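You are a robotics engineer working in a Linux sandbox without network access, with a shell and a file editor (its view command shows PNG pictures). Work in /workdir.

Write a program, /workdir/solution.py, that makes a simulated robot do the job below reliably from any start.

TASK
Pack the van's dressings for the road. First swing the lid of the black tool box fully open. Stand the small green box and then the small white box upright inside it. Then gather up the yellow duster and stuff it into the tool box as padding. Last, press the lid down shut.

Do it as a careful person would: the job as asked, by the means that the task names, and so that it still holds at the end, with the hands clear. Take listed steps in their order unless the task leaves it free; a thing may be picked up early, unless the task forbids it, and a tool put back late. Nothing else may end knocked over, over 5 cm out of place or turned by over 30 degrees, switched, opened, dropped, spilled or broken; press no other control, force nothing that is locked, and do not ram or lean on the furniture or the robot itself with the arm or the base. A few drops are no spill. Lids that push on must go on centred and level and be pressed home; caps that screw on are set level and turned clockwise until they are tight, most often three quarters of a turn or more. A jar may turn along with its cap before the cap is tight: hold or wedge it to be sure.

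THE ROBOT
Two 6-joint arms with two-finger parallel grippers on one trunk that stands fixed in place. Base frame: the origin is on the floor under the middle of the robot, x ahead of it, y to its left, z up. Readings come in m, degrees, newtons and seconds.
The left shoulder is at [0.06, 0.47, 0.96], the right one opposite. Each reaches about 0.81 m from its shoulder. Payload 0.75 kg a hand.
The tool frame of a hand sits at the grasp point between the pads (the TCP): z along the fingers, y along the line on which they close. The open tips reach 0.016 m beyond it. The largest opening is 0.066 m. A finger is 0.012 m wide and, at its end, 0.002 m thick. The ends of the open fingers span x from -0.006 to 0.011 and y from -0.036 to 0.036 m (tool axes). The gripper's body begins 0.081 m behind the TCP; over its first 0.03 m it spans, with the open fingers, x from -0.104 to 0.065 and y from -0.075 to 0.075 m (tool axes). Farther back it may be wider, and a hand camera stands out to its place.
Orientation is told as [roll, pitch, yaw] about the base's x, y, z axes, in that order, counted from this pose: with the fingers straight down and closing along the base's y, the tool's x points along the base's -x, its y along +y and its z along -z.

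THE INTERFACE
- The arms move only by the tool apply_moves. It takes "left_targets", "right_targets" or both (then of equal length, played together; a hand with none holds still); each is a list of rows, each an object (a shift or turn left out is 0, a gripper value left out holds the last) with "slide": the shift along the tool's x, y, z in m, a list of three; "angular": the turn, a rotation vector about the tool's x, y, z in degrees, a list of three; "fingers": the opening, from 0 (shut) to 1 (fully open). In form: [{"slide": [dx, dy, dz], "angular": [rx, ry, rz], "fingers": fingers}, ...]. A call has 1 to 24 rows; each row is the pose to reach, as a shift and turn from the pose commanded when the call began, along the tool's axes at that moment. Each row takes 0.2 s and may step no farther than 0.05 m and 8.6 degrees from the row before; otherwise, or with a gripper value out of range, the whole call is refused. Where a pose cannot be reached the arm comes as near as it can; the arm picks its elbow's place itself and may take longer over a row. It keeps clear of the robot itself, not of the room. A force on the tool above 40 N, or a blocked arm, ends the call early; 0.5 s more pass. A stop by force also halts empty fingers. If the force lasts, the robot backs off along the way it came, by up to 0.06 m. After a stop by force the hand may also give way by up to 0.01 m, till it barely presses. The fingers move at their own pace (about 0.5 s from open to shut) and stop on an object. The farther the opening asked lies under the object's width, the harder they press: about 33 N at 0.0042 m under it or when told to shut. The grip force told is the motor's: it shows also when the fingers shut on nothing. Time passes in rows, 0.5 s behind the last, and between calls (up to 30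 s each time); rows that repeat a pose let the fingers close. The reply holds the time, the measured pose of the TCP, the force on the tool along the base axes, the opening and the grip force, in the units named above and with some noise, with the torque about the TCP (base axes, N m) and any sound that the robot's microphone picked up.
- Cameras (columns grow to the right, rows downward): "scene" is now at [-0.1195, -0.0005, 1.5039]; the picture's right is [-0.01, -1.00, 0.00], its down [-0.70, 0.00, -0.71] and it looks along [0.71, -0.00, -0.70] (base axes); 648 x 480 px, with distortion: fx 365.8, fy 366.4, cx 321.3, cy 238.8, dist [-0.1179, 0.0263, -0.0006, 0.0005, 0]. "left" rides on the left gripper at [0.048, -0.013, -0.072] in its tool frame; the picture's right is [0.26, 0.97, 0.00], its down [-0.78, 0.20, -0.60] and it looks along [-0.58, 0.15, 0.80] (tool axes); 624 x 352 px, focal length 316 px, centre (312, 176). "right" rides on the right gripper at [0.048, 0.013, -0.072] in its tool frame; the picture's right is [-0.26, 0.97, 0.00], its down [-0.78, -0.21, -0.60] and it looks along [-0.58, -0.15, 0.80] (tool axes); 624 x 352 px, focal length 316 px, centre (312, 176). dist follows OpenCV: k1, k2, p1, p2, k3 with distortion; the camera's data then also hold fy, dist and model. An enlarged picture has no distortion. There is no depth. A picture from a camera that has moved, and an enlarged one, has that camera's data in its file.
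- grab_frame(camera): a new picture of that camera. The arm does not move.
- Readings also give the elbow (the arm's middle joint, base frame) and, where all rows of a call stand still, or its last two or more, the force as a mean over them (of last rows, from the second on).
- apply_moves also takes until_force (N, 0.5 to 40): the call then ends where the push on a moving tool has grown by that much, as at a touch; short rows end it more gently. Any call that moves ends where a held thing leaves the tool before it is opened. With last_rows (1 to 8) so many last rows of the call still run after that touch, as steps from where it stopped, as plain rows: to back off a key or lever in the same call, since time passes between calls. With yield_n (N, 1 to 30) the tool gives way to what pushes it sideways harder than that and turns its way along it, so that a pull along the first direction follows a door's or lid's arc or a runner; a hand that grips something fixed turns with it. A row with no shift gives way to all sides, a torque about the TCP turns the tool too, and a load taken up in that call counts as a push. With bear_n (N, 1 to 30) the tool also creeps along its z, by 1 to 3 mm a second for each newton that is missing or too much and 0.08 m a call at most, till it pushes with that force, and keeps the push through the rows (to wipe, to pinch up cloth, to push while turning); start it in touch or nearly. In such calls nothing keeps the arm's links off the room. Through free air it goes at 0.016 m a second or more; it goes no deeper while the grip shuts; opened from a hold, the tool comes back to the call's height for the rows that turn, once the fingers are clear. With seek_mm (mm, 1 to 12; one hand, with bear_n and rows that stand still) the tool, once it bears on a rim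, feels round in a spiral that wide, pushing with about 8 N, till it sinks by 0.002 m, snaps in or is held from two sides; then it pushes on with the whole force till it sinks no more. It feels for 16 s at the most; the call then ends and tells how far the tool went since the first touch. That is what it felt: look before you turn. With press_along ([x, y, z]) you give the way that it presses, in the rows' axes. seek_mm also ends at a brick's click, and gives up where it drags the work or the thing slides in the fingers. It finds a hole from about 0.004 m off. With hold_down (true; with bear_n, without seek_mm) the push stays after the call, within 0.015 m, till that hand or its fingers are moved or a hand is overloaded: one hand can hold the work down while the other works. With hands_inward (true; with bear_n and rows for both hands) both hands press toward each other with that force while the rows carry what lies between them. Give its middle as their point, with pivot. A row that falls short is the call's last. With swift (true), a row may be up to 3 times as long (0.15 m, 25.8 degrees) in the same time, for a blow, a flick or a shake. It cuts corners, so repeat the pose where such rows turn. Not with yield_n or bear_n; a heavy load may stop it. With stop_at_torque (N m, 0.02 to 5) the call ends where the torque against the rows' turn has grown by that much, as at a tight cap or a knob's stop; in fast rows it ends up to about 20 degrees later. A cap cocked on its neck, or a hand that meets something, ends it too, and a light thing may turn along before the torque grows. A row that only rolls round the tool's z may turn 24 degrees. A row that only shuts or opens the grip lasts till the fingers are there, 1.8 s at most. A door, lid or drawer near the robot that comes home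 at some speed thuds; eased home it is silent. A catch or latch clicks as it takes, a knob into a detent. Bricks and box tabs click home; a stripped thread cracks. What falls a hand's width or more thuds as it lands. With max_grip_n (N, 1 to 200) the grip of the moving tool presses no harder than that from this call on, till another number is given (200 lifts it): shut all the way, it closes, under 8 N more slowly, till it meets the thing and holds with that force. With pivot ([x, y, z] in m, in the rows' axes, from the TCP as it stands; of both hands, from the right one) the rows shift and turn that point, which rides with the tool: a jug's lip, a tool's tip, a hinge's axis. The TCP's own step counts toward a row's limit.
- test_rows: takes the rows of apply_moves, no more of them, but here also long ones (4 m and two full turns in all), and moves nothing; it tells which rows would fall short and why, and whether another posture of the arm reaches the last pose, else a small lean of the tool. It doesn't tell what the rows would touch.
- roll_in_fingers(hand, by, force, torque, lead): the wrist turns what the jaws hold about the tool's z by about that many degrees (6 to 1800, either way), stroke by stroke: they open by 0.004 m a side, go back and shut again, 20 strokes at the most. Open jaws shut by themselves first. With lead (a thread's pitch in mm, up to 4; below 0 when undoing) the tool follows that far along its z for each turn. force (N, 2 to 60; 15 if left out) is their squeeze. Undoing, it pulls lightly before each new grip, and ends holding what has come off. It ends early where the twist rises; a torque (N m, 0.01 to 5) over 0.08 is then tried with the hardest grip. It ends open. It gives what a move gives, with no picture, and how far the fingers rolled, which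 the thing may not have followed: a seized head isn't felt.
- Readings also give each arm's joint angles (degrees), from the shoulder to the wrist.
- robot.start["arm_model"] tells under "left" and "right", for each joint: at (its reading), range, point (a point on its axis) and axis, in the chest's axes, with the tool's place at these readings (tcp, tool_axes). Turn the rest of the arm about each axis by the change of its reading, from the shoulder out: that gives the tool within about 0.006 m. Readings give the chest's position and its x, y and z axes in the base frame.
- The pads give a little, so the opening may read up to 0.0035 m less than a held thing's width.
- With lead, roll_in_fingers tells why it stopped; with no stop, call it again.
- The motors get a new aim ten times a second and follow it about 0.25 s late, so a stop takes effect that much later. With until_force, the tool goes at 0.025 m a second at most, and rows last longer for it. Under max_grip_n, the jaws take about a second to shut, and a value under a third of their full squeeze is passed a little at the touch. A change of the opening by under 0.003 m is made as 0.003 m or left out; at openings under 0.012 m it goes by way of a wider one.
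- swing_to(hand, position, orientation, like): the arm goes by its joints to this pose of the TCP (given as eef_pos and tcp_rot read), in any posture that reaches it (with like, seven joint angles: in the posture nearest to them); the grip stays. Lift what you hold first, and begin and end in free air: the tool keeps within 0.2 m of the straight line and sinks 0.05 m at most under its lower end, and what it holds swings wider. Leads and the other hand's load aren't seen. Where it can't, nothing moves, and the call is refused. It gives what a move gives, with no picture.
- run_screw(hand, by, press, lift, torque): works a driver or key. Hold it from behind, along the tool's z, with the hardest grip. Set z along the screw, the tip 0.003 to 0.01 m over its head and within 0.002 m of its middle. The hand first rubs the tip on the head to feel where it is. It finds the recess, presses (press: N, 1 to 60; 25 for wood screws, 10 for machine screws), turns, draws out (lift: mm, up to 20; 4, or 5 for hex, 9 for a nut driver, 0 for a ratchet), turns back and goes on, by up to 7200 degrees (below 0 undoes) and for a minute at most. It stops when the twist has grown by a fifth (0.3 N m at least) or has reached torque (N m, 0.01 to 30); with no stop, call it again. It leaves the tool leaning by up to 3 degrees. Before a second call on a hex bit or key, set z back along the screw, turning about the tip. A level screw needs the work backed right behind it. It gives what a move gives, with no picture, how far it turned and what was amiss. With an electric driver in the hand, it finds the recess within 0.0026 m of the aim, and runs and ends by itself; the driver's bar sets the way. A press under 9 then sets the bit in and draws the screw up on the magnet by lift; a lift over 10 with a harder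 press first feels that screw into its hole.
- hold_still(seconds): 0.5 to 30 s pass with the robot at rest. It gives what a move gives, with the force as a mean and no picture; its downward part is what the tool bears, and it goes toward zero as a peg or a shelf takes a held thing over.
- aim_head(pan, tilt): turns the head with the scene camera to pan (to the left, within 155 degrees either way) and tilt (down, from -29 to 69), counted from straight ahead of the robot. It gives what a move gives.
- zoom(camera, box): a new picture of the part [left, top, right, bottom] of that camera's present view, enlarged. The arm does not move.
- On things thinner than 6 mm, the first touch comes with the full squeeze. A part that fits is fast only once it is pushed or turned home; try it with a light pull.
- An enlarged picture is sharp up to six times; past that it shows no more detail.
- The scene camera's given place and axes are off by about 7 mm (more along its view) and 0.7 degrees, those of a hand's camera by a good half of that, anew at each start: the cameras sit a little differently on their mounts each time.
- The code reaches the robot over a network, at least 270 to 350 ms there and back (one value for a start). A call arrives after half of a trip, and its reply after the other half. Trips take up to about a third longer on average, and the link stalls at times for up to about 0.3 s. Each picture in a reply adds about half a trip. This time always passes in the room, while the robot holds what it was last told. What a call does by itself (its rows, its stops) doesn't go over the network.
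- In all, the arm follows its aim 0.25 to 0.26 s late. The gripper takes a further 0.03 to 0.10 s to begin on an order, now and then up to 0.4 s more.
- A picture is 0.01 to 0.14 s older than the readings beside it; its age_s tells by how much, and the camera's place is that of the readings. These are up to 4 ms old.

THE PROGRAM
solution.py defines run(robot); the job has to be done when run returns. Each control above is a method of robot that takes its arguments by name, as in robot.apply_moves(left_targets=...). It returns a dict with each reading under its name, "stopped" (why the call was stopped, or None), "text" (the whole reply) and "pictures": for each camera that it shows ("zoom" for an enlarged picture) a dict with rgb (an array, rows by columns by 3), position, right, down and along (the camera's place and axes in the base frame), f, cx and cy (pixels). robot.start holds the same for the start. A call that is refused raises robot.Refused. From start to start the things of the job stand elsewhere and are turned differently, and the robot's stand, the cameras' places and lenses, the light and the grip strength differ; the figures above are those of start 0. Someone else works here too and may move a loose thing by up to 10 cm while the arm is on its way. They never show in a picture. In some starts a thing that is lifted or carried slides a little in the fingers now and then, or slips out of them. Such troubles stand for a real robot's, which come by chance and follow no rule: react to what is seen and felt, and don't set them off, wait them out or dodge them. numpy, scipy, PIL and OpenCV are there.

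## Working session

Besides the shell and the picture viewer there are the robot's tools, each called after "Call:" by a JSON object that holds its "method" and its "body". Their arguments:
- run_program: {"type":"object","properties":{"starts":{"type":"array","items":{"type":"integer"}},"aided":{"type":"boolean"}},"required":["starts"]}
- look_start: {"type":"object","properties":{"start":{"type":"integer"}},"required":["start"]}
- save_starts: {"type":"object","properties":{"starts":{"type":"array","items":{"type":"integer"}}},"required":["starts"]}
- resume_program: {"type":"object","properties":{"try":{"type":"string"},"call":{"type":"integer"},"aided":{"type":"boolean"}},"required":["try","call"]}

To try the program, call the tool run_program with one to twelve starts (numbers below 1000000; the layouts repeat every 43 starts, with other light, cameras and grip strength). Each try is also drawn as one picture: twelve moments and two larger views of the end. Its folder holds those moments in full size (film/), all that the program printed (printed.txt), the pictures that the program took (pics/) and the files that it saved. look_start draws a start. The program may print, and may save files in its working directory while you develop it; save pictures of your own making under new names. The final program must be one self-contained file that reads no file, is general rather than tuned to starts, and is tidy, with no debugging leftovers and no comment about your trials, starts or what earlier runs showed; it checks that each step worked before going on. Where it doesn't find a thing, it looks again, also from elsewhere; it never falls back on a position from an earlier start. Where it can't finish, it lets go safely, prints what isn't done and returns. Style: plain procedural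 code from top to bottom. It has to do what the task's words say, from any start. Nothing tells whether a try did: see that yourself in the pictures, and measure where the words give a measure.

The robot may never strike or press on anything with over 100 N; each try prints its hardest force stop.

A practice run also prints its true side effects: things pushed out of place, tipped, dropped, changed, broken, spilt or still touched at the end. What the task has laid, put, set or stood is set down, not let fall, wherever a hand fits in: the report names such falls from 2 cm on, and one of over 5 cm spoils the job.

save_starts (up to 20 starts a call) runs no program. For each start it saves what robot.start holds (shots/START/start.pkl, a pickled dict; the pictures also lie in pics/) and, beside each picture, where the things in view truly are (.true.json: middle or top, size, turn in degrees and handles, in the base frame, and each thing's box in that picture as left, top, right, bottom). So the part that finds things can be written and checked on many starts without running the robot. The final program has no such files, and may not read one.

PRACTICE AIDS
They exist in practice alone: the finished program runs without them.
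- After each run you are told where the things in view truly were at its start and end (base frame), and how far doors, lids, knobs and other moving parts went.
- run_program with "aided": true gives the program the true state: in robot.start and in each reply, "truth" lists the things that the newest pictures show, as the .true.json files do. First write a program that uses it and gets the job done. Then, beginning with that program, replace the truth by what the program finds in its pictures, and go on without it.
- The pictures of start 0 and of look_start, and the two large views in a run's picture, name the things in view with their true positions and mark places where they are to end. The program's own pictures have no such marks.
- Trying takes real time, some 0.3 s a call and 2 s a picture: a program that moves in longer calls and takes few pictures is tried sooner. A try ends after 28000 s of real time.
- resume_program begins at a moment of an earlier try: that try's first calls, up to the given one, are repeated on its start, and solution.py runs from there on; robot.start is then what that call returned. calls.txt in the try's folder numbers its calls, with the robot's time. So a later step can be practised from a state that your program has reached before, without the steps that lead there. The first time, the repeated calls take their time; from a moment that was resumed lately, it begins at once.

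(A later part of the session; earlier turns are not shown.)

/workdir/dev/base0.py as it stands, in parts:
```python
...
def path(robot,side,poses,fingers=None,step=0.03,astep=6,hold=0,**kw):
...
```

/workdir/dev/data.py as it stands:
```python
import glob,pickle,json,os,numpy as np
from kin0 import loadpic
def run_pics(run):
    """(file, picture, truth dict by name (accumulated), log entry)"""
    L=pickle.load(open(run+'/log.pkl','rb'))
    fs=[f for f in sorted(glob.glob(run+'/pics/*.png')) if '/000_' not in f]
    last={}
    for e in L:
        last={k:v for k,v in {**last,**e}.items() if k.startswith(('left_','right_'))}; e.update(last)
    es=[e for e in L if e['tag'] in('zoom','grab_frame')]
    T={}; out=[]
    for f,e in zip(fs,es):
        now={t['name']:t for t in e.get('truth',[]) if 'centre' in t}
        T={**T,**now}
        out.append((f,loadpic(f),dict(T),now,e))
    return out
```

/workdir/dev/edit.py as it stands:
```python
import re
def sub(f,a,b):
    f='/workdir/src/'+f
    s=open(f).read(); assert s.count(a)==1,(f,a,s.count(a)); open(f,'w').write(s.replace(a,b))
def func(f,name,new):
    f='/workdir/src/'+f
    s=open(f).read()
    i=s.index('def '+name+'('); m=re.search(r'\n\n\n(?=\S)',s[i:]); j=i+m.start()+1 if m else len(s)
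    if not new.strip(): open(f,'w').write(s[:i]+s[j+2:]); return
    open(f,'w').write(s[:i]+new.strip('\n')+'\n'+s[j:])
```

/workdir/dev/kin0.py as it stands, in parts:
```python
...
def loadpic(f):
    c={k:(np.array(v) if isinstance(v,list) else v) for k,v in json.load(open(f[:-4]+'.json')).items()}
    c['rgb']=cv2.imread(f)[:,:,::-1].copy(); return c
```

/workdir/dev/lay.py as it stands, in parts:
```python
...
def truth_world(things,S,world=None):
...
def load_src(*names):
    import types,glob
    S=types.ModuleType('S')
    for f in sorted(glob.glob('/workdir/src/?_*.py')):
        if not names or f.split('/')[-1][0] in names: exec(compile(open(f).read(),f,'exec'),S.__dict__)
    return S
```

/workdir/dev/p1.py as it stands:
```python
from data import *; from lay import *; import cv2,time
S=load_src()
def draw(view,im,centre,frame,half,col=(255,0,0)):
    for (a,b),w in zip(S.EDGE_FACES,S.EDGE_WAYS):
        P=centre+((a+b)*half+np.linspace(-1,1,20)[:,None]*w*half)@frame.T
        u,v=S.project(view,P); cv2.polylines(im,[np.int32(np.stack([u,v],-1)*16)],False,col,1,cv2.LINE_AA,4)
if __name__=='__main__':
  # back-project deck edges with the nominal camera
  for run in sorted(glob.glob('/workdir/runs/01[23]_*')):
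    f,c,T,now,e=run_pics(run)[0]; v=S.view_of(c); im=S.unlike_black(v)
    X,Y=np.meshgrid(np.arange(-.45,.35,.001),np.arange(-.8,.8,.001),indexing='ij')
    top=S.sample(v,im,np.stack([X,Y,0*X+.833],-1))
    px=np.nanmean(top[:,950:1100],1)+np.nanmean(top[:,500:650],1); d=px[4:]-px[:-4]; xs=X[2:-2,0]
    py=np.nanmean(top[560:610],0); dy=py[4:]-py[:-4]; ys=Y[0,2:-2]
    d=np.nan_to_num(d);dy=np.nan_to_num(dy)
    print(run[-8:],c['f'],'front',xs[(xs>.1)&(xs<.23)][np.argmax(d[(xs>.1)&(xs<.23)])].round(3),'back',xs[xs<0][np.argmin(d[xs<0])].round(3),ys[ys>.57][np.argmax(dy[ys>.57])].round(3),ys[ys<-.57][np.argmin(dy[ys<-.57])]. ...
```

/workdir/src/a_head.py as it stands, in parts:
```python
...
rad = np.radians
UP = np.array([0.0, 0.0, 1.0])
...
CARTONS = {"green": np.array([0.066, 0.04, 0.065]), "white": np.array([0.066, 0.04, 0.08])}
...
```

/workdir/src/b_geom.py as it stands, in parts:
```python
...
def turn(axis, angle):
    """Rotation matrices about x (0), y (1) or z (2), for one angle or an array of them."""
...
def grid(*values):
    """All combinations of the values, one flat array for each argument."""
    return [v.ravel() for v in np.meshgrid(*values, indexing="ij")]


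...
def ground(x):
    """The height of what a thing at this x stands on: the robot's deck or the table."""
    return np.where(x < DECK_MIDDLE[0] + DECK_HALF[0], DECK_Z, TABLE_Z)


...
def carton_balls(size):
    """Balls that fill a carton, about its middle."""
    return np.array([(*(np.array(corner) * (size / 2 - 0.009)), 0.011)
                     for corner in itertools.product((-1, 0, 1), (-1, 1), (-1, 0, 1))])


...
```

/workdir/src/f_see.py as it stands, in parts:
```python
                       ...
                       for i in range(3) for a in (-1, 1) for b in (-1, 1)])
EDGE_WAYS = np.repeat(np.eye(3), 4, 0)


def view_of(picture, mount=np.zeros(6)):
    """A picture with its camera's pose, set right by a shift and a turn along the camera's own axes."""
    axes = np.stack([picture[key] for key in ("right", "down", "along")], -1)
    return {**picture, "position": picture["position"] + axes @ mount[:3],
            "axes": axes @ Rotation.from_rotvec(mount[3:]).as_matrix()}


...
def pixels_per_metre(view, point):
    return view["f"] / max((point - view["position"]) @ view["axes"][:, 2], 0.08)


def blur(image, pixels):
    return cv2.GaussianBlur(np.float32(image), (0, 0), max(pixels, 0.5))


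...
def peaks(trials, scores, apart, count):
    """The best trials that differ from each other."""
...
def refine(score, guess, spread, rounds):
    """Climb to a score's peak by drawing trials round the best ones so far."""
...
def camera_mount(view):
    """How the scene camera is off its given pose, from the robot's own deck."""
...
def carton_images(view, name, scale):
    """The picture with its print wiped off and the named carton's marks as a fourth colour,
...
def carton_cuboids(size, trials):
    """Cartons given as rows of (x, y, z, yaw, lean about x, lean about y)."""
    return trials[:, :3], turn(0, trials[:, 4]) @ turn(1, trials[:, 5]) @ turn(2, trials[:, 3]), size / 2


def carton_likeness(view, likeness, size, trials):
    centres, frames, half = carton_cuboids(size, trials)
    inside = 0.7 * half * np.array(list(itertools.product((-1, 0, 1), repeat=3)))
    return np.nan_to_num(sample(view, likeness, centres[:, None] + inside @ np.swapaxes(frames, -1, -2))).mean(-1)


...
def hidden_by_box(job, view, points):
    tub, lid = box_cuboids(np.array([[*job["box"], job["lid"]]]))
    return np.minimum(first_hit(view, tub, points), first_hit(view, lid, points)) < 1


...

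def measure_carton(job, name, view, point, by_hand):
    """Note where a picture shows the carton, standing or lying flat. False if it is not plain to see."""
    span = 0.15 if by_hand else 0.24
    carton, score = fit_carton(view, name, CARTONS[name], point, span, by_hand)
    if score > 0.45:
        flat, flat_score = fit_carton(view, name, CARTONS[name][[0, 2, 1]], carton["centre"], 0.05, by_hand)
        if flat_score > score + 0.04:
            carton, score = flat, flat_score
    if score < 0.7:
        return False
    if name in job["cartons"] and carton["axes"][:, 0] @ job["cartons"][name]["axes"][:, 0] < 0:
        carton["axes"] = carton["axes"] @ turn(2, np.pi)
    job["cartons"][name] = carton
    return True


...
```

```bash
cd /workdir/dev && cat p16.py; echo ------; cat p6.py | head -40; echo -----; cat lay.py; for r in 019_start43 019_start49 019_start73 019_start44; do echo == $r; python3 showlog.py ../runs/$r | grep -E "# fit (green|white)|TAKE|STAND|take_carton|stand_carton| G\[| W\[" | cut -c1-200 | head -60; done
```

```text
from p15 import *
def cm2(view):
    mount=np.zeros(6); lv=S.balanced(view); im=(lv.max(-1)+A*np.ptp(lv,axis=-1))/K
    for reach, spread in ((0.012, 1), (0.003, 0.5)):
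        image = S.blur(im, 0.6 * reach * S.pixels_per_metre(view, S.DECK_MIDDLE))
        mount = S.refine(functools.partial(S.mount_score, view, image, reach), mount, spread * S.MOUNT_ERROR, 25)[0]
    return mount
for A,K in ((1.2,2.4),(1,2),(1.2,4)): ev(cm2)
------
from p1 import *
import sys
def mount_of(run,P):
    f=run+'/mount.npy'
    if not os.path.exists(f): np.save(f,S.camera_mount(S.view_of(P[0][1])))
    return np.load(f)
def places(x0,x1,y0,y1,z):
    x,y=S.grid(np.arange(x0,x1,.01),np.arange(y0,y1,.01)); return np.stack([x,y,0*x+z],-1)
def crop(v,im,P,half,size=220):
    u,w=map(int,S.project(v,P)); u=np.clip(u,0,im.shape[1]); w=np.clip(w,0,im.shape[0])
    return cv2.resize(cv2.copyMakeBorder(im,half,half,half,half,0)[w:w+2*half,u:u+2*half],(size,size),interpolation=cv2.INTER_AREA)
def sheet(ims,cols,name='s1'):
    ims=ims+[ims[0]*0]*(-len(ims)%cols)
    cv2.imwrite(f'../pics/{name}.png',np.vstack([np.hstack(ims[i:i+cols]) for i in range(0,len(ims),cols)])[:,:,::-1])
if __name__=='__main__':
  ims=[];E=[]
  for run in sorted(glob.glob('/workdir/runs/013_*')):
    P=run_pics(run); m=mount_of(run,P); hands=0
    for f,c,T,now,e in P:
        w=truth_world(T.values(),S)
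        if e['tag']=='zoom' and e['args']['box'][3]-e['args']['box'][1]<200: todo=list(S.CARTONS); v=S.view_of(c,m); hand=0
        elif e['args']['camera']=='right': todo=[list(S.CARTONS)[hands]]; hands+=1; v=S.view_of(c); hand=1
        else: continue
        for n in todo:
            k=w['cartons'][n]; cx,cy,cz=k['centre']; t=time.time()
            pl=places(cx-.12,cx+.12,cy-.12,cy+.12,cz) if hand else places(w['back']-.365,w['back'],-.55,-.05,cz)
            fit,sc=S.fit_carton(v,n,pl,hand)
            dy=(np.degrees(fit[3]-np.arctan2(k['axes'][1,0],k['axes'][0,0]))+90)%180-90
            print(run[-7:],f[-13:-4],n,((fit[:3]-k['centre'])*1e3).round(0),'%.0f'%dy,np.degrees(fit[4:]).round(0),'%.2f %.1fs'%(sc,time.time()-t))
            im=c['rgb'].copy(); cu=S.carton_cuboids(n,fit[None]); draw(v,im,cu[0][0],cu[1][0],cu[2])
            ims.append(crop(v,im,k['centre'],150 if hand else 80,190))
  sheet(ims,8)
-----
import json,pickle,numpy as np
def truth_world(things,S,world=None):
    T={}
    for t in things:
        if t['name']=='tool box' and 'centre' not in t: continue
        T[t['name']]=t
    w=world if world is not None else {'cartons':{}}
    if 'tool box' in T: b=T['tool box']; w['box']=np.array([b['centre'][0],b['centre'][1],np.radians(b['yaw'])])
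    if 'tool box lid' in T: w['lid']=np.radians(T['tool box lid']['now'])
    if 'van duster' in T and 'back' not in w: w['back']=T['van duster']['centre'][0]+0.182; w['duster']=np.array(T['van duster']['centre'])
    for n,k in (('green','bandage box'),('white','gauze box')):
        if k in T: w['cartons'][n]={'centre':np.array(T[k]['centre']),'axes':S.turn(2,np.radians(T[k]['yaw'])),'size':S.CARTONS[n]}
    return w
def things_of(i):
    return [t for c in ['left','right','scene'] for t in json.load(open(f'/workdir/shots/{i}/pics/000_{c}.true.json'))['things']]
def load_src(*names):
    import types,glob
    S=types.ModuleType('S')
    for f in sorted(glob.glob('/workdir/src/?_*.py')):
        if not names or f.split('/')[-1][0] in names: exec(compile(open(f).read(),f,'exec'),S.__dict__)
    return S
== 019_start43
1 sw l 1.0 [300 470 1157] e [0 0 0] F [3 0 4] g66.1/0 lid68.0 G[404 -296 912]-122/0 W[350 -454 920]109/0 box[443 8 941]50/0
   # fit green up [ 0.404 -0.294  0.912] 58 0.95
   # fit green flat [ 0.417 -0.301  0.9  ] 59 0.92
   # fit white up [ 0.35  -0.453  0.92 ] 108 0.86
   # fit white flat [ 0.381 -0.478  0.9  ] 49 0.78
   # fit green up [ 0.404 -0.293  0.912] 58 0.95
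   # fit green flat [ 0.418 -0.301  0.9  ] 59 0.94
   # fit white up [ 0.35  -0.453  0.92 ] 108 0.85
   # fit white flat [ 0.373 -0.476  0.9  ] 42 0.77
   # TAKE green right room 0.033
   # fit green up [ 0.407 -0.294  0.905] 57 0.87
   # fit green flat [ 0.424 -0.289  0.9  ] 59 0.74
28 ap r 74.6 [408 -295 922] e [2 -1 -1] F [-5 -2 2] g38.8/11 G[406 -298 913]-123/0
29 ap r 76.0 [407 -296 958] e [1 -1 -5] F [1 0 -9] g38.8/11 G[405 -298 949]-123/1
   # take_carton green -> True
   # STAND green room 0.022 [ 0.363 -0.083  0.917]
30 ap r 81.8 [423 -101 1088] e .. F [-14 -13 -10] g38.8/11 G[427 -102 1080]6/20
31 ap r 83.8 [362 -83 1033] e [-2 1 -1] F [-13 -17 -9] g38.8/11 G[363 -85 1025]35/4
32 ap r 86.0 [361 -84 984] e [-1 0 -9] F [13 17 3] g38.8/11 G[363 -86 976]35/4
33 ap r 87.8 [361 -84 958] e [-2 0 -4] F [1 3 6] g38.8/12 G[362 -86 949]35/4
34 ap r 91.9 [361 -84 925] e [-2 0 -36] F [3 4 10] g38.8/11 G[362 -85 917]34/3
36 ap r 94.4 [361 -84 925] e [0 0 -1] F [7 8 3] g55.9/0 G[361 -84 916]34/0
   # stand_carton green -> True
   # fit green up [ 0.364 -0.083  0.912] 37 0.59
   # fit green flat [ 0.356 -0.073  0.903] 128 0.49
   # fit green up [ 0.364 -0.099  0.912] 164 0.73
   # fit green flat [ 0.38  -0.112  0.9  ] -10 0.60
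   # TAKE white right room 0.048
   # fit white up [ 0.361 -0.455  0.924] 117 0.76
   # fit white flat [ 0.379 -0.518  0.908] 26 0.77
53 ap r 134.9 [362 -456 947] e [1 0 -1] F [-8 -3 1] g38.8/10 W[356 -452 920]114/0
54 ap r 136.5 [361 -457 986] e [-1 -1 -2] F [1 0 -10] g38.8/10 W[354 -452 959]115/1
   # take_carton white -> True
   # STAND white room 0.02 [ 0.391 -0.024  0.924]
55 ap r 142.4 [403 -36 1068] e [12 -11 19] F [-12 -14 -8] g38.8/10 W[402 -43 1043]-120/7
56 ap r 143.6 [389 -27 1048] e [-2 -2 -1] F [-10 -12 -4] g38.8/9 W[387 -35 1024]-117/4
57 ap r 145.7 [389 -25 1010] e [-2 0 2] F [3 4 10] g38.8/10 G[360 -89 916]34/0 W[387 -35 987]-116/4
58 ap r 147.3 [389 -24 977] e [-2 0 0] F [3 3 8] g38.8/10 G[348 -113 916]35/0 W[386 -38 964]-115/39
59 ap r 151.4 [389 -24 976] e [-2 1 0] F [2 4 7] g38.8/9 W[386 -38 963]-114/40
60 sw r 152.4 [389 -24 976] e [0 0 -1] F [5 6 0] g38.8/9 W[386 -38 963]-115/41
61 ap r 153.9 [389 -24 976] e [0 -1 -1] F [6 6 1] g55.9/0 G[349 -112 916]35/0 W[396 -3 917]145/90 box[443 8 941]50/0
   # stand_carton white -> True
   # fit white up [ 0.394 -0.007  0.915] 63 0.71
   # fit white flat [0.412 0.005 0.906] 153 0.53
108 ap l 261.2 [314 -34 1160] e [0 2 -1] F [-4 20 -9] g0.0/23 lid2.4 W[396 -3 917]148/90
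113 ap r 278.2 [393 -146 1082] e [-1 0 0] F [16 14 12] g0.0/13 lid2.2 W[396 -3 917]172/90
114 ap r 282.7 [393 -149 1076] e [0 -3 -6] F [14 10 29] g0.0/12 lid-0.0 W[396 -3 917]-133/90 heard: click
115 sw r 283.8 [393 -149 1076] e [-1 1 0] F [6 6 6] g0.0/13 W[396 -3 917]-117/90
116 ap r 286.1 [393 -147 1112] e [-1 0 -1] F [-15 -14 -12] g0.0/13 W[396 -3 917]148/90
== 019_start49
1 sw l 0.9 [300 470 1158] e [0 0 0] F [6 1 8] g65.9/0 lid68.0 G[348 -142 912]53/0 W[405 -308 920]141/0 box[391 40 941]-177/0
   # fit green up [ 0.353 -0.159  0.912] 166 0.58
   # fit green flat [ 0.357 -0.143  0.9  ] 59 0.49
   # fit white up [ 0.404 -0.308  0.92 ] 143 0.84
   # fit white flat [ 0.433 -0.334  0.9  ] 33 0.59
   # fit green up [ 0.417 -0.316  0.912] 142 0.37
   # fit green up [0.431 0.128 0.912] 44 0.24
   # fit green up [0.19  0.3   0.912] 134 0.22
   # fit green up [-0.186 -0.415  0.866] 77 0.15
   # fit green up [-0.191 -0.051  0.866] 38 0.15
   # fit green up [ 0.339 -0.118  0.905] 47 0.82
   # fit green flat [ 0.33  -0.107  0.893] 137 0.82
   # fit white up [ 0.404 -0.308  0.92 ] 143 0.84
   # fit white flat [ 0.434 -0.331  0.9  ] 37 0.63
   # TAKE green right room 0.0
   # fit green up [ 0.404 -0.107  0.918] 147 0.90
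   # fit green flat [ 0.412 -0.096  0.903] 147 0.86
   # take_carton green -> False
   # fit green up [ 0.425 -0.099  0.912] 4 0.31
   # fit green up [ 0.417 -0.316  0.912] 142 0.37
   # fit green up [0.429 0.128 0.912] 44 0.24
   # fit green up [0.189 0.3   0.912] 134 0.22
   # fit green up [-0.186 -0.415  0.866] 77 0.15
   # fit green up [-0.191 -0.051  0.866] 38 0.15
   # fit green up [ 0.353 -0.134  0.921] 48 0.91
   # fit green flat [ 0.324 -0.115  0.902] 51 0.87
   # TAKE green right room 0.007
   # fit green up [ 0.392 -0.101  0.918] 137 0.94
   # fit green flat [ 0.391 -0.086  0.908] 68 0.86
   # take_carton green -> False
   # fit green up [ 0.397 -0.1    0.912] 4 0.30
   # fit green up [ 0.417 -0.316  0.912] 142 0.37
   # fit green up [0.428 0.128 0.912] 45 0.23
   # fit green up [0.19  0.299 0.912] 136 0.22
   # fit green up [-0.186 -0.415  0.866] 77 0.15
   # fit green up [-0.191 -0.051  0.866] 38 0.15
   # fit green up [ 0.342 -0.123  0.913] 40 0.81
   # fit green flat [ 0.343 -0.124  0.903] 140 0.76
   # TAKE green right room 0.002
   # fit green up [ 0.41  -0.103  0.917] 52 0.88
   # fit green flat [ 0.423 -0.103  0.901] 53 0.86
   # take_carton green -> False
   # fit green up [ 0.425 -0.099  0.912] 4 0.31
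   # fit green up [ 0.417 -0.316  0.912] 142 0.37
   # fit green up [0.427 0.127 0.912] 44 0.24
   # fit green up [0.189 0.3   0.912] 134 0.22
   # fit green up [-0.186 -0.415  0.866] 77 0.15
   # fit green up [-0.191 -0.051  0.866] 38 0.15
   # fit green up [ 0.353 -0.134  0.921] 47 0.90
   # fit green flat [ 0.347 -0.119  0.908] 52 0.85
   # TAKE green right room 0.008
   # fit green up [ 0.396 -0.103  0.917] 135 0.94
   # fit green flat [ 0.4   -0.085  0.904] 155 0.85
   # take_carton green -> False
   # fit green up [ 0.397 -0.101  0.912] 3 0.30
   # fit green up [ 0.417 -0.316  0.912] 142 0.37
   # fit green up [0.429 0.128 0.912] 45 0.24
   # fit green up [0.19  0.3   0.912] 134 0.22
   # fit green up [-0.186 -0.415  0.866] 77 0.15
   # fit green up [-0.191 -0.051  0.866] 38 0.15
== 019_start73
1 sw l 0.9 [300 469 1157] e [0 0 0] F [6 2 7] g65.9/0 lid68.0 G[247 -248 912]-14/0 W[317 -344 920]-27/0 box[385 33 941]-94/0
   # fit green up [ 0.246 -0.245  0.912] 165 0.90
   # fit green flat [ 0.252 -0.247  0.9  ] 143 0.71
   # fit white up [ 0.318 -0.343  0.92 ] 152 0.89
   # fit white flat [ 0.305 -0.323  0.9  ] 49 0.58
   # fit green up [ 0.247 -0.245  0.912] -14 0.88
   # fit green flat [ 0.257 -0.252  0.9  ] 139 0.68
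   # fit white up [ 0.318 -0.343  0.92 ] 152 0.90
   # fit white flat [ 0.34  -0.374  0.9  ] 63 0.62
   # TAKE green right room 0.02
   # fit green up [ 0.251 -0.251  0.909] 168 0.95
   # fit green flat [ 0.254 -0.251  0.884] 166 0.74
41 ap r 113.9 [249 -252 924] e [-2 -1 -2] F [-3 -4 2] g38.6/11 G[247 -250 913]-13/0
42 ap r 115.3 [249 -252 965] e [-2 0 -1] F [0 1 -9] g38.6/12 G[246 -249 954]-12/0
   # take_carton green -> True
   # STAND green room 0.021 [ 0.358 -0.089  0.917]
43 ap r 121.2 [354 -84 1120] e .. F [-10 -15 -12] g38.6/12 G[354 -78 1111]103/33
44 ap r 123.8 [358 -90 1033] e [0 -1 0] F [-13 -22 -10] g38.6/12 G[356 -89 1020]119/3
45 ap r 126.0 [357 -90 986] e [0 -1 -8] F [14 22 4] g38.6/11 G[356 -90 974]118/2
46 ap r 127.8 [355 -90 955] e [-2 -1 -6] F [9 13 4] g38.6/12 G[353 -90 943]118/2
47 ap r 131.8 [354 -89 930] e [-3 0 -32] F [3 6 6] g38.6/11 G[353 -88 917]118/1
49 ap r 134.3 [354 -89 930] e [0 0 0] F [-1 -2 0] g55.6/0 G[353 -88 916]118/0
   # stand_carton green -> True
   # fit green up [ 0.355 -0.09   0.914] 119 0.85
   # fit green flat [ 0.372 -0.102  0.887] 141 0.69
   # TAKE white right room 0.048
   # fit white up [ 0.309 -0.345  0.919] 157 0.80
   # fit white flat [ 0.255 -0.31   0.901] 66 0.84
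   # take_carton white -> False
   # fit white up [ 0.318 -0.343  0.92 ] 152 0.90
   # fit white flat [ 0.34  -0.374  0.9  ] 62 0.62
   # TAKE white right room 0.048
   # fit white up [ 0.309 -0.345  0.92 ] 158 0.79
   # fit white flat [ 0.255 -0.311  0.903] 65 0.84
   # take_carton white -> False
   # fit white up [ 0.318 -0.343  0.92 ] 152 0.90
   # fit white flat [ 0.34  -0.374  0.9  ] 63 0.62
   # TAKE white right room 0.048
   # fit white up [ 0.33  -0.349  0.927] 155 0.80
   # fit white flat [ 0.388 -0.389  0.9  ] 65 0.73
72 ap r 203.2 [329 -350 949] e [-1 -1 -2] F [-2 -1 4] g38.9/11 W[317 -345 920]-27/0
73 ap r 204.9 [329 -350 990] e [0 0 -1] F [0 3 -10] g38.9/11 W[318 -344 961]-28/0
   # take_carton white -> True
   # STAND white room 0.02 [ 0.31  -0.004  0.924]
74 ap r 211.1 [364 -55 1126] e .. F [-6 -9 -3] g38.9/12 W[366 -63 1101]84/10
75 ap r 214.1 [310 -4 1047] e [1 -1 -2] F [-15 -19 -9] g38.9/12 W[315 -9 1023]130/3
76 ap r 216.2 [310 -4 1001] e [0 -1 -7] F [14 17 4] g38.9/12 W[315 -9 977]130/3
77 ap r 218.0 [309 -4 972] e [0 0 -5] F [4 4 4] g38.9/12 W[315 -9 948]130/3
78 ap r 222.1 [307 -2 948] e [-3 2 -29] F [-2 -3 5] g38.6/11 W[314 -7 924]131/1 box[346 35 941]-92/0
80 ap r 225.4 [307 -2 948] e [0 0 0] F [3 4 2] g55.9/0 W[315 -7 924]131/0
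   # stand_carton white -> True
   # fit white up [ 0.312 -0.001  0.917] 128 0.87
   # fit white flat [ 0.317 -0.027  0.893] 29 0.77
120 ap l 338.8 [509 230 1161] e [3 3 0] F [-4 3 1] g4.9/6 G[353 -89 916]118/0 W[315 -7 924]130/0 box[346 34 941]-92/0
121 ap l 342.7 [411 232 1164] e [-2 1 8] F [10 -10 8] g4.6/6 lid86.8 G[345 -100 916]125/0 W[298 -23 924]137/0 box[325 22 941]-86/0
129 ap l 361.9 [370 230 1155] e [-2 2 6] F [-1 2 -1] g56.4/0 lid105.0 G[344 -100 916]125/0 W[296 -23 924]137/0 box[324 22 941]-86/0 stops so far: 1, the hardest at 60 N
140 ap r 399.3 [493 -158 1163] e [1 -1 2] F [-4 -3 1] g4.9/6 W[297 -23 924]137/0 stops so far: 1, the hardest at 60 N
141 ap r 403.0 [403 -170 1161] e [2 -5 5] F [12 11 5] g5.1/7 lid104.5 G[275 -78 916]111/0 W[246 7 924]124/0 box[283 45 941]-99/0 stops so far: 1, the hardest at 60 N
159 ap l 462.6 [225 48 989] e [-3 -2 -4] F [-9 17 -5] g0.0/0 G[337 -76 916]114/0 W[304 7 924]127/0 box[339 47 941]-96/0 stops so far: 1, the hardest at 60 N
== 019_start44
1 sw l 1.0 [300 470 1157] e [0 0 0] F [5 -1 7] g66.0/0 lid68.0 G[512 -235 912]176/0 W[382 -324 920]174/0 box[491 19 941]104/0
   # fit green up [ 0.509 -0.242  0.912] 157 0.70
   # fit green flat [ 0.497 -0.238  0.9  ] 166 0.57
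   # fit white up [ 0.379 -0.32   0.92 ] -6 0.78
   # fit white flat [ 0.379 -0.32   0.9  ] 54 0.62
   # fit green up [ 0.513 -0.244  0.912] 157 0.29
   # fit green up [ 0.517 -0.29   0.912] 157 0.22
   # fit green up [0.507 0.092 0.912] 10 0.22
   # fit green up [0.506 0.515 0.912] 36 0.20
   # fit green up [-0.171 -0.437  0.866] 30 0.15
   # fit green up [-0.195 -0.067  0.866] 36 0.15
   # fit green up [ 0.508 -0.23   0.91 ] 176 0.96
   # fit green flat [ 0.516 -0.22   0.892] -2 0.88
   # fit white up [ 0.381 -0.32   0.92 ] -5 0.80
   # fit white flat [ 0.378 -0.32   0.9  ] 54 0.64
   # TAKE green right room 0.02
   # fit green up [ 0.516 -0.234  0.907] -1 0.94
   # fit green flat [ 0.522 -0.238  0.893] 112 0.74
32 ap r 80.3 [535 -233 926] e [2 1 1] F [34 9 2] g66.0/0 G[513 -233 912]176/0
33 ap r 83.3 [535 -234 928] e [2 1 3] F [33 10 2] g40.2/11 G[515 -222 915]161/9
34 ap r 85.0 [531 -234 963] e [-1 1 -1] F [-22 -6 -7] g40.2/10 G[512 -222 951]161/9
   # take_carton green -> True
   # STAND green room 0.034 [ 0.07  -0.1    0.865]
35 ap r 91.5 [513 -216 1177] e .. F [2 1 -6] g40.2/10 G[509 -199 1159]129/44
36 ap r 97.4 [136 -109 1307] e .. F [10 8 10] g40.2/10 G[116 -89 1308]163/51
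37 ap r 102.2 [81 -114 979] e [-1 -1 -3] F [0 1 3] g40.2/10 G[64 -96 964]136/7
38 ap r 103.5 [82 -113 982] e [1 0 0] F [-1 -1 -10] g40.2/10 G[65 -95 967]136/7
39 ap r 105.7 [83 -113 939] e [1 -1 -3] F [0 -1 4] g40.2/10 G[67 -97 924]136/6
40 ap r 107.6 [82 -115 907] e [0 -3 -3] F [0 1 7] g40.2/10 G[66 -99 892]136/6
41 ap r 111.7 [83 -115 890] e [1 -2 -20] F [0 1 6] g40.2/10 G[67 -99 875]136/6
42 sw r 112.8 [83 -115 890] e [0 0 0] F [2 4 1] g40.2/10 G[68 -99 875]136/6
43 ap r 114.8 [83 -115 890] e [1 1 0] F [-1 -1 1] g56.1/0 G[65 -101 865]136/0
   # stand_carton green -> True
   # fit green up [ 0.064 -0.1    0.866] 135 0.96
   # fit green flat [ 0.078 -0.096  0.853] 140 0.67
   # TAKE green left room 0.028
   # fit green up [ 0.068 -0.092  0.868] 132 0.90
   # fit green flat [ 0.078 -0.106  0.841] 137 0.70
60 ap l 155.1 [80 -104 885] e [1 1 -1] F [1 -5 5] g40.2/10 G[64 -102 866]135/0
61 ap l 156.7 [80 -103 921] e [1 2 -5] F [3 -22 -3] g40.2/10 G[63 -101 901]135/1
   # take_carton green -> True
   # STAND green room 0.02 [0.456 0.144 0.917]
62 ap l 162.9 [408 122 1305] e .. F [1 -4 10] g40.2/10 G[409 95 1303]-111/46
63 ap l 166.2 [452 162 1032] e [1 1 -2] F [-6 5 -1] g40.2/9 G[457 142 1016]-72/5
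64 ap l 168.5 [452 162 986] e [0 2 -8] F [21 -18 5] g40.2/10 G[456 143 971]-72/5
65 ap l 170.4 [451 163 958] e [0 3 -3] F [11 -10 5] g40.2/9 G[456 144 943]-73/5
66 ap l 175.0 [452 163 931] e [0 2 -31] F [4 -3 9] g39.0/11 G[456 143 916]-73/0
   # stand_carton green -> True
   # fit green up [0.455 0.147 0.917] 106 0.76
   # fit green flat [0.461 0.156 0.891] 105 0.71
   # TAKE white right room 0.032
   # fit white up [ 0.376 -0.329  0.914] 175 0.89
   # fit white flat [ 0.342 -0.327  0.886] 85 0.71
83 ap r 214.2 [374 -329 937] e [-1 1 -1] F [-2 -1 4] g38.7/11 W[381 -328 920]174/0
84 ap r 215.7 [376 -331 979] e [1 -2 0] F [0 0 -9] g38.7/11 W[383 -331 961]174/0
   # take_carton white -> True
   # STAND white room 0.023 [ 0.07  -0.1    0.873]
85 ap r 222.1 [268 -263 1001] e .. F [-6 -10 -3] g38.7/10 W[276 -268 987]155/23
86 ap r 226.2 [69 -99 995] e [-1 2 -2] F [1 -15 -5] g38.7/10 W[66 -101 974]89/2
87 ap r 228.1 [68 -102 955] e [-2 -2 -3] F [0 2 6] g38.7/11 W[66 -105 934]89/2
```

```bash
cd /workdir && rm -rf src_old3 && cp -r src src_old3 && cd dev && cat > /tmp/e1.py <<'EOF'
from edit import *
func('f_see.py','fit_carton','''
def surprise(known, trials):
    """What speaks against cartons that are not where one was last known to be, given as (x, y, yaw)."""
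    if known is None:
        return MOVED
    moved, turned = np.linalg.norm(trials[:, :2] - known[:2], axis=-1), np.sin(trials[:, 3] - known[2])
    return np.minimum(0.05 * ((moved / 0.02) ** 2 + (turned / 0.25) ** 2), MOVED)


def fit_carton(view, name, lie, last, point, span, loose):
    """The carton, lying in that way, which best fits a picture within a span of a point, and its score.
    A loose fit lets it lean and float, as it seems to do for a hand's camera."""
    size, known = np.abs(lie) @ CARTONS[name], None
    scale = pixels_per_metre(view, point)
    plain, likeness = carton_images(view, name, scale)
    rough, fine = (functools.partial(carton_score, view, blur(plain, 0.5 * reach * scale), likeness, size, reach)
                   for reach in (0.004, 0.0016))
    x, y = grid(*(middle + np.linspace(-span, span, 2 * round(span / 0.01) + 1) for middle in point[:2]))
    places = np.column_stack([x, y, ground(x) + size[2] / 2, 0 * x, 0 * x, 0 * x])
    x, y, yaw = grid(np.linspace(-0.018, 0.018, 7), np.linspace(-0.018, 0.018, 7), rad(np.arange(0, 180, 15)))
    likely = peaks(places, carton_likeness(view, likeness, size, places), 0.03, 4) + [places[len(places) // 2]]
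    trials = np.vstack([place + np.column_stack([x, y, 0 * x, yaw, 0 * x, 0 * x]) for place in likely])
    guesses = peaks(trials, rough(trials), [0.008, 0.008, 0.02, 0.3, 1, 1], 5)
    if last is not None and last["axes"][2] @ lie[2] > 0.9:
        known = np.array([*last["centre"][:2], np.arctan2(*(last["axes"] @ lie[0])[1::-1])])
        guesses += peaks(trials, rough(trials) - surprise(known, trials), 0, 1)
        guesses.append(np.array([*last["centre"], known[2], 0, 0]))
    spread = np.array([0.004, 0.004, 0.006 * loose, 0.1, 0.04 * loose, 0.04 * loose])
    fit, score = max((refine(lambda rows: fine(rows) - surprise(known, rows), guess, spread, 10) for guess in guesses),
                     key=lambda fit: fit[1])
    top = fit[:3] + carton_cuboids(size, fit[None])[1][0, :, 2] * size[2] / 2
    yaw = fit[3] + np.pi * (known is not None and np.cos(fit[3] - known[2]) < 0)
    return {"centre": top - UP * size[2] / 2, "axes": turn(2, yaw) @ lie, "size": CARTONS[name]}, score
''')
sub('f_see.py','''EDGE_WAYS = np.repeat(np.eye(3), 4, 0)
''','''EDGE_WAYS = np.repeat(np.eye(3), 4, 0)
UPRIGHT = np.eye(3)
LYING = {"green": [turn(0, np.pi / 2)], "white": [turn(0, np.pi / 2), turn(1, np.pi / 2)]}
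MOVED = 0.15
''')
func('f_see.py','measure_carton','''
def measure_carton(job, name, view, point, by_hand):
    """Note where a picture shows the carton, standing or lying. False if it is not plain to see."""
    last = job["cartons"].get(name)
    carton, score = fit_carton(view, name, UPRIGHT, last, point, 0.15 if by_hand else 0.24, by_hand)
    for lie in LYING[name] if score > 0.3 else []:
        lying, lying_score = fit_carton(view, name, lie, last, carton["centre"], 0.05, by_hand)
        if lying_score - 0.04 > score:
            carton, score = lying, lying_score - 0.04
    inside = carton["centre"] + carton_balls(carton["size"])[:, :3] @ carton["axes"].T
    if score < 0.55 or not by_hand and hidden_by_box(job, view, inside[None]).mean() > 0.5:
        return False
    job["cartons"][name] = carton
    return True
''')
EOF
python3 /tmp/e1.py 2>&1 || PYTHONPATH=. python3 /tmp/e1.py
cat > q1.py <<'EOF'
from lay import *
from data import *
import re,sys,time
S=load_src()
def cases():
    out=[]
    for run in sorted(glob.glob('/workdir/runs/0[12]*_*')):
        if not os.path.exists(run+'/log.pkl') or int(run.split('/')[-1][:3])<14: continue
        L=pickle.load(open(run+'/log.pkl','rb'))
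        fs=[f for f in sorted(glob.glob(run+'/pics/*.png')) if '/000_' not in f]
        idx=[i for i,e in enumerate(L) if e['tag'] in('zoom','grab_frame')]
        T={}; Ts=[]
        for e in L:
            T={**T,**{t['name']:t for t in e.get('truth',[]) if 'centre' in t}}; Ts.append(T)
        if not Ts[-1]: continue
        for f,i in zip(fs,idx):
            if i+1>=len(L): continue
            m=[n for n in L[i+1]['note'] if re.match('fit (green|white) up',n)]
            if not m: continue
            name=m[0].split()[1]
            out.append(dict(run=run,f=f,name=name,hand=L[i]['tag']!='zoom',world=L[i]['world'],T=Ts[i],note=m[0],first=fs[0]))
    return out
def mount_of(c):
    f=c['run']+'/mount.npy'
    if not os.path.exists(f): np.save(f,S.camera_mount(S.view_of(loadpic(c['first']))))
    return np.load(f)
def yaw(k): return np.degrees(np.arctan2(k['axes'][1,1],k['axes'][0,1]))
def err(k,t):
    d=(k['centre']-t['centre'])@t['axes']*1e3
    return '[%3d %3d %3d] %3d'%(*d,(yaw(k)-yaw(t)+90)%180-90)
if __name__=='__main__':
    _f=S.fit_carton; sc=[]
    def fc(*a):
        r=_f(*a); sc.append('%.2f'%r[1]); return r
    S.fit_carton=fc
    for c in cases():
        if sys.argv[1]=='hand' and not c['hand'] or sys.argv[1]=='zoom' and c['hand']: continue
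        t=truth_world(c['T'].values(),S)['cartons'].get(c['name'])
        if t is None: continue
        job=pickle.loads(pickle.dumps(c['world'])); last=job['cartons'].get(c['name'])
        if last is not None and (last['size'][2]<.05 or np.linalg.norm(last['centre']-t['centre'])>.03): last={**t,'centre':t['centre']+[.004,-.004,0]}; job['cartons'][c['name']]=last
        v=S.view_of(loadpic(c['f']),mount_of(c)*(not c['hand']))
        ray=v['axes'][:,2]; P=v['position']+ray*(0.92-v['position'][2])/ray[2]
        point=last['centre'] if c['hand'] and last is not None else t['centre']+[.02,.03,0] if c['hand'] else P
        if not c['hand'] and np.abs(P-t['centre'])[:2].max()>.2: continue
        sc.clear(); t0=time.process_time(); ok=S.measure_carton(job,c['name'],v,point,c['hand'])
        el=np.degrees(np.arcsin(-(t['centre']-v['position'])[2]/np.linalg.norm(t['centre']-v['position'])))
        k=job['cartons'].get(c['name'])
        print(c['run'][-11:],c['f'][-13:-4].split('/')[-1],c['name'],'el%2d'%el,'prior',err(last,t) if last else '      -      ','->',(err(k,t)+(' LYING' if k['axes'][2,2]<.9 else '')) if ok else 'no',*sc,'%.1fs'%(time.process_time()-t0),flush=True)
EOF
(python3 q1.py hand > o1.txt 2>&1 &); python3 q1.py zoom > o2.txt 2>&1; sleep 20; cat o1.txt o2.txt
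```

```text
Traceback (most recent call last):
  File "/tmp/e1.py", line 1, in <module>
    from edit import *
ModuleNotFoundError: No module named 'edit'
014_start44 029_right green el63 prior [  2   7   0] -18 -> [  3  -1  -2]  -4 0.88 0.70 1.3s
014_start44 035_right green el79 prior [  4   0  -1]   0 -> [ -2  -2  -3]   0 0.94 0.62 1.3s
014_start44 091_left green el52 prior [ -2   0   0]   1 -> [ -6   5   0]   1 0.91 0.67 1.3s
014_start44 133_left green el66 prior [  2   2   0]   1 -> [ -2   6   0]  -2 0.96 0.64 1.0s
014_start44 141_right white el67 prior [  3  -2   0]  -2 -> [  5   4  -3]   0 0.86 0.55 0.69 1.3s
014_start44 169_left white el39 prior [  1   2   0]   0 -> [  2  -6  -2]  -1 0.81 0.65 0.69 1.8s
014_start44 180_left white el39 prior [  1   2   0]  -1 -> [  1  -5  -2]  -1 0.82 0.66 0.69 1.5s
014_start44 265_left white el67 prior [-16  -5   0]  -1 -> [  4  -2  -5]  -4 0.90 0.78 0.76 1.2s
014_start49 031_right green el44 prior       -       -> no 0.49 0.41 0.7s
014_start49 047_right green el60 prior [  0  -5   0]   0 -> [ -1 -10   3]  -2 0.88 0.61 0.9s
014_start49 052_right green el10 prior [  0 -10   2]  -3 -> [  0 -17   2]   0 0.93 0.70 0.8s
014_start49 065_right green el59 prior [  0  -5   0]   0 -> [  5  -6   8]  -1 0.84 0.66 1.3s
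014_start49 070_right green el12 prior [  5  -5   8]  -4 -> [ -1 -17  12]   0 0.85 0.71 0.9s
014_start49 082_right green el58 prior [  0  -5   0]   0 -> [  9  -1  10]  -3 0.89 0.71 0.8s
014_start49 087_right green el13 prior [ 10  -1   9]  -3 -> [ 13 -14   6]  -7 0.85 0.69 0.9s
014_start49 099_right green el50 prior [  0  -5   0]   0 -> [ 10   0  12]  -1 0.83 0.66 1.0s
014_start49 102_right green el11 prior [ 12   2   8]  -3 -> [ 12 -16   5]  -9 0.81 0.70 0.9s
014_start49 114_right green el63 prior [  0  -5   0]   0 -> [  5  -5   4]  -2 0.80 0.62 0.9s
014_start49 126_right green el55 prior [ 10  17   0] -13 -> [  8  -6   6]  -4 0.77 0.63 1.2s
014_start49 131_right green el12 prior [  7  -7   9]  -3 -> [  2 -16   3]   0 0.85 0.70 1.1s
014_start49 142_right green el61 prior [  0  -5   0]   0 -> [  5  -6   6]  -2 0.82 0.65 0.8s
014_start49 148_right green el 4 prior [  8  21 -13]   8 -> [  2 -11   2]  11 0.75 0.66 0.8s
014_start49 156_left green el49 prior [  0  -5   0]   0 -> no 0.23 0.7s
014_start49 167_left green el40 prior [  0  -5   0]   0 -> no 0.19 0.8s
014_start66 029_right green el24 prior [  0   4   0]  -1 -> [  9 -15  -6]   1 0.83 0.73 1.3s
014_start66 107_left green el62 prior [  5  -7   0]   2 -> [  2   0   6]   0 0.95 0.74 1.3s
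014_start66 113_right white el68 prior [ -4   2   0]   2 -> [ -4   2  -2]   0 0.91 0.61 0.75 1.8s
014_start66 142_left white el65 prior [ -4  -1   0]   0 -> [  1   6  10]   0 0.93 0.67 0.78 1.4s
014_start66 184_left white el67 prior [ -6   7   0]   0 -> [ -3   0   5]   0 0.90 0.73 0.72 1.1s
014_start73 051_right green el77 prior [ -1   2   0]   0 -> [  4  -2  -1]   1 0.94 0.58 0.8s
019_start43 029_right green el66 prior [ -2   0   0]   0 -> [ -2   1  -6]   0 0.87 0.59 0.8s
019_start43 054_right green el65 prior [  2   0   0]   0 -> [  2   0  -4]   2 0.59 0.34 0.8s
019_start43 062_right white el39 prior [  1   0   0]   0 -> [ -1  -9   4]   6 0.73 0.62 0.58 1.5s
019_start43 083_right white el59 prior [ -8  20   6] -80 -> [  0   5   0] -82 0.66 0.39 0.52 1.2s
019_start44 030_right green el63 prior [  2   7   0] -18 -> [  4   0   0]  -9 0.89 0.69 1.3s
019_start44 036_right green el80 prior [  4  -5  -2]   0 -> [ -3  -1  -4]   3 0.92 0.59 1.0s
019_start44 069_left green el71 prior [  1   0   0]   0 -> [  4  -8   2]  -2 0.89 0.55 0.9s
019_start44 094_left green el66 prior [  0   0   0]  -2 -> [ -4   0   1]  -1 0.76 0.53 1.3s
019_start44 101_right white el67 prior [  1  -3   0]   1 -> [  5   5  -4]   0 0.87 0.56 0.72 1.9s
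019_start44 128_left white el39 prior [  1   2   0]   0 -> [  0  -3  -2]  -1 0.80 0.62 0.67 1.2s
019_start44 151_left white el66 prior [ -8 -10   0]  -6 -> [  1   0   4]  -3 0.86 0.74 0.70 1.2s
019_start49 028_right green el41 prior       -       -> [ 13  22  -7]  -5 0.66 0.67 0.7s
019_start49 034_right green el10 prior [ 13  21  -6]  -5 -> [ 61 -24   5] -85 0.75 0.71 0.8s
019_start49 048_right green el53 prior [  0  -5   0]   0 -> [  9   0   9]  -3 0.88 0.72 0.8s
019_start49 054_right green el11 prior [  9   0   8]  -4 -> [ 11 -16   4]  -9 0.82 0.70 1.0s
019_start49 066_right green el63 prior [  0  -5   0]   0 -> [  5  -5   4]  -3 0.80 0.61 1.3s
019_start49 072_right green el 9 prior [ 10  16   1] -13 -> [ 68 -25   4]  -1 0.73 0.71 1.3s
019_start49 086_right green el53 prior [  0  -5   0]   0 -> [  9   0   8]  -1 0.87 0.72 1.3s
019_start49 092_right green el11 prior [  9   0   9]  -6 -> [  8 -17   4] -10 0.81 0.70 1.3s
019_start49 103_right green el62 prior [  0  -5   0]   0 -> [  5  -5   4]  -2 0.80 0.65 1.3s
019_start49 105_right green el59 prior [ 14  15   0]   0 -> [ -4 -12  -2]  -2 0.80 0.64 1.3s
019_start49 119_right green el65 prior [ -5 -12   0]  -4 -> [  4  -1   8]  -3 0.82 0.64 0.9s
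019_start49 122_right green el59 prior [  5   0   6]  -4 -> [  0 -11   3]  -2 0.88 0.68 1.3s
019_start49 145_left green el65 prior [  0   2   0]   0 -> [  5  -5  -8]  -2 0.84 0.45 0.9s
019_start49 165_left green el64 prior [  4   6   0]   0 -> [ -1   4  -2]   0 0.97 0.70 0.8s
019_start49 172_right white el67 prior [  0   0   0]   1 -> [  5   0  -2]   0 0.87 0.61 0.70 1.2s
019_start49 194_left white el53 prior [  0  -2   0]   0 -> [ -4   5  -8]   0 0.85 0.61 0.72 1.2s
019_start49 211_left white el66 prior [  1   4   0]   0 -> [ -3   4  -1]   0 0.92 0.64 0.78 1.2s
019_start73 048_right green el78 prior [ -1   2   0]   0 -> [  4  -2  -2]   1 0.94 0.56 1.2s
019_start73 071_right green el67 prior [ -3  -3   0]   0 -> [ -2   0  -2]   0 0.85 0.54 0.9s
019_start73 076_right white el40 prior [  0   1   0]   0 -> [ -6  -3   0]   0 0.77 0.69 0.65 1.9s
019_start73 081_right white el40 prior [  0   1   0]   0 -> [ -6  -2   0]   0 0.78 0.70 0.66 1.9s
019_start73 089_right white el40 prior [  0   1   0]   0 -> [ 12   2   7]   1 0.79 0.58 0.68 1.8s
019_start73 111_left white el62 prior [  6   1   0]   2 -> [  6  -1  -6]  -2 0.87 0.62 0.71 1.9s
014_start49 008_zoom green el49 prior       -       -> no 0.45 0.35 1.1s
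014_start49 021_zoom green el49 prior       -       -> no 0.02 0.6s
014_start49 022_zoom green el49 prior       -       -> no -0.03 0.5s
014_start49 023_zoom green el49 prior       -       -> no 0.00 0.6s
014_start49 025_zoom green el49 prior       -       -> no 0.04 0.5s
014_start49 026_zoom green el49 prior       -       -> no 0.00 0.5s
014_start49 036_zoom green el49 prior [  0  -5   0]   0 -> no 0.08 0.8s
014_start49 038_zoom green el49 prior [  0  -5   0]   0 -> no 0.08 0.6s
014_start49 039_zoom green el49 prior [  0  -5   0]   0 -> no 0.13 0.5s
014_start49 040_zoom green el49 prior [  0  -5   0]   0 -> no 0.15 0.5s
014_start49 041_zoom green el49 prior [  0  -5   0]   0 -> no 0.15 0.5s
014_start49 043_zoom green el49 prior [  0  -5   0]   0 -> no 0.15 0.5s
014_start49 056_zoom green el49 prior [  0  -5   0]   0 -> no 0.08 0.5s
014_start49 057_zoom green el49 prior [  0  -5   0]   0 -> no 0.08 0.7s
014_start49 058_zoom green el49 prior [  0  -5   0]   0 -> no 0.13 0.5s
014_start49 059_zoom green el49 prior [  0  -5   0]   0 -> no 0.15 0.6s
014_start49 061_zoom green el49 prior [  0  -5   0]   0 -> no 0.15 0.5s
014_start49 062_zoom green el49 prior [  0  -5   0]   0 -> no 0.15 0.5s
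014_start49 073_zoom green el49 prior [  0  -5   0]   0 -> no 0.09 0.6s
014_start49 074_zoom green el49 prior [  0  -5   0]   0 -> no 0.09 0.8s
014_start49 075_zoom green el49 prior [  0  -5   0]   0 -> no 0.13 0.6s
014_start49 076_zoom green el49 prior [  0  -5   0]   0 -> no 0.15 0.6s
014_start49 077_zoom green el49 prior [  0  -5   0]   0 -> no 0.15 0.7s
014_start49 078_zoom green el49 prior [  0  -5   0]   0 -> no 0.15 0.8s
014_start49 090_zoom green el49 prior [  0  -5   0]   0 -> no 0.08 0.6s
014_start49 091_zoom green el49 prior [  0  -5   0]   0 -> no 0.09 0.5s
014_start49 092_zoom green el49 prior [  0  -5   0]   0 -> no 0.13 0.6s
014_start49 093_zoom green el49 prior [  0  -5   0]   0 -> no 0.15 0.5s
014_start49 094_zoom green el49 prior [  0  -5   0]   0 -> no 0.15 0.5s
014_start49 095_zoom green el49 prior [  0  -5   0]   0 -> no 0.15 0.5s
014_start49 105_zoom green el49 prior [  0  -5   0]   0 -> no 0.08 0.5s
014_start49 106_zoom green el49 prior [  0  -5   0]   0 -> no 0.08 0.6s
014_start49 107_zoom green el49 prior [  0  -5   0]   0 -> no 0.13 0.5s
014_start49 108_zoom green el49 prior [  0  -5   0]   0 -> no 0.15 0.6s
014_start49 110_zoom green el49 prior [  0  -5   0]   0 -> no 0.15 0.5s
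014_start49 111_zoom green el49 prior [  0  -5   0]   0 -> no 0.15 0.7s
014_start49 117_zoom green el49 prior [ 10  17   0] -13 -> no 0.20 0.8s
014_start49 118_zoom green el49 prior [ 10  17   0] -13 -> no 0.20 0.8s
014_start49 119_zoom green el49 prior [ 10  17   0] -13 -> no 0.20 0.8s
014_start49 120_zoom green el49 prior [ 10  17   0] -13 -> no 0.15 0.8s
014_start49 122_zoom green el49 prior [ 10  17   0] -13 -> no 0.15 0.8s
014_start49 123_zoom green el49 prior [ 10  17   0] -13 -> no 0.15 0.8s
014_start49 133_zoom green el49 prior [  0  -5   0]   0 -> no 0.08 0.8s
014_start49 134_zoom green el49 prior [  0  -5   0]   0 -> no 0.08 0.8s
014_start49 135_zoom green el49 prior [  0  -5   0]   0 -> no 0.13 0.8s
014_start49 136_zoom green el49 prior [  0  -5   0]   0 -> no 0.15 0.8s
014_start49 138_zoom green el49 prior [  0  -5   0]   0 -> no 0.15 0.7s
014_start49 139_zoom green el49 prior [  0  -5   0]   0 -> no 0.15 0.8s
014_start49 160_zoom green el49 prior [  0  -5   0]   0 -> no 0.08 0.8s
014_start49 161_zoom green el49 prior [  0  -5   0]   0 -> no 0.08 0.8s
014_start49 162_zoom green el49 prior [  0  -5   0]   0 -> no 0.13 0.8s
014_start49 163_zoom green el49 prior [  0  -5   0]   0 -> no 0.15 0.8s
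014_start49 164_zoom green el49 prior [  0  -5   0]   0 -> no 0.15 0.7s
014_start49 165_zoom green el49 prior [  0  -5   0]   0 -> no 0.15 0.6s
014_start66 008_zoom green el43 prior       -       -> [  0   4   0]  -1 0.73 0.64 0.7s
014_start66 022_zoom green el43 prior [  0   4   0]  -1 -> [  0   4   0]  -1 0.89 0.63 1.3s
015_start66 008_zoom green el43 prior       -       -> [  0   4   0]  -1 0.73 0.64 0.7s
016_start63 008_zoom green el48 prior       -       -> [ -1   0   0]   0 0.73 0.66 1.0s
016_start66 008_zoom green el43 prior       -       -> [  0   4   0]   0 0.73 0.63 0.7s
017_start63 008_zoom green el48 prior       -       -> [ -2   0   0]   0 0.74 0.67 1.1s
017_start66 008_zoom green el43 prior       -       -> [  0   4   0]   0 0.73 0.63 1.1s
018_start66 008_zoom green el43 prior       -       -> [  0   4   0]  -1 0.73 0.63 0.7s
019_start43 058_zoom green el48 prior [  2   0   0]   0 -> no 0.61 0.47 1.4s
019_start49 008_zoom green el49 prior       -       -> no 0.45 0.34 1.1s
019_start49 019_zoom green el49 prior       -       -> no 0.03 0.4s
019_start49 020_zoom green el49 prior       -       -> no -0.02 0.4s
019_start49 021_zoom green el49 prior       -       -> no 0.00 0.4s
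019_start49 022_zoom green el49 prior       -       -> no 0.03 0.3s
019_start49 024_zoom green el49 prior       -       -> no 0.00 0.4s
019_start49 038_zoom green el49 prior [  0  -5   0]   0 -> no 0.08 0.8s
019_start49 039_zoom green el49 prior [  0  -5   0]   0 -> no 0.08 0.7s
019_start49 040_zoom green el49 prior [  0  -5   0]   0 -> no 0.14 0.7s
019_start49 041_zoom green el49 prior [  0  -5   0]   0 -> no 0.15 0.8s
019_start49 042_zoom green el49 prior [  0  -5   0]   0 -> no 0.15 0.8s
019_start49 044_zoom green el49 prior [  0  -5   0]   0 -> no 0.15 0.8s
019_start49 057_zoom green el49 prior [  0  -5   0]   0 -> no 0.09 0.8s
019_start49 058_zoom green el49 prior [  0  -5   0]   0 -> no 0.08 0.9s
019_start49 059_zoom green el49 prior [  0  -5   0]   0 -> no 0.13 0.8s
019_start49 060_zoom green el49 prior [  0  -5   0]   0 -> no 0.15 0.8s
019_start49 061_zoom green el49 prior [  0  -5   0]   0 -> no 0.15 0.6s
019_start49 062_zoom green el49 prior [  0  -5   0]   0 -> no 0.15 0.5s
019_start49 076_zoom green el49 prior [  0  -5   0]   0 -> no 0.08 0.8s
019_start49 077_zoom green el49 prior [  0  -5   0]   0 -> no 0.09 0.7s
019_start49 078_zoom green el49 prior [  0  -5   0]   0 -> no 0.13 0.5s
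019_start49 079_zoom green el49 prior [  0  -5   0]   0 -> no 0.15 0.5s
019_start49 080_zoom green el49 prior [  0  -5   0]   0 -> no 0.15 0.5s
019_start49 081_zoom green el49 prior [  0  -5   0]   0 -> no 0.15 0.5s
019_start49 095_zoom green el49 prior [  0  -5   0]   0 -> no 0.09 0.5s
019_start49 096_zoom green el49 prior [  0  -5   0]   0 -> no 0.08 0.5s
019_start49 097_zoom green el49 prior [  0  -5   0]   0 -> no 0.13 0.5s
019_start49 098_zoom green el49 prior [  0  -5   0]   0 -> no 0.15 0.8s
019_start49 099_zoom green el49 prior [  0  -5   0]   0 -> no 0.15 0.8s
019_start49 100_zoom green el49 prior [  0  -5   0]   0 -> no 0.15 0.8s
019_start49 109_zoom green el49 prior [ -5 -12   0]  -4 -> no 0.11 0.8s
019_start49 110_zoom green el49 prior [ -5 -12   0]  -4 -> no 0.08 0.8s
019_start49 111_zoom green el49 prior [ -5 -12   0]  -4 -> no 0.14 0.8s
019_start49 112_zoom green el49 prior [ -5 -12   0]  -4 -> no 0.15 0.8s
019_start49 113_zoom green el49 prior [ -5 -12   0]  -4 -> no 0.15 0.8s
019_start49 114_zoom green el49 prior [ -5 -12   0]  -4 -> no 0.15 0.8s
```

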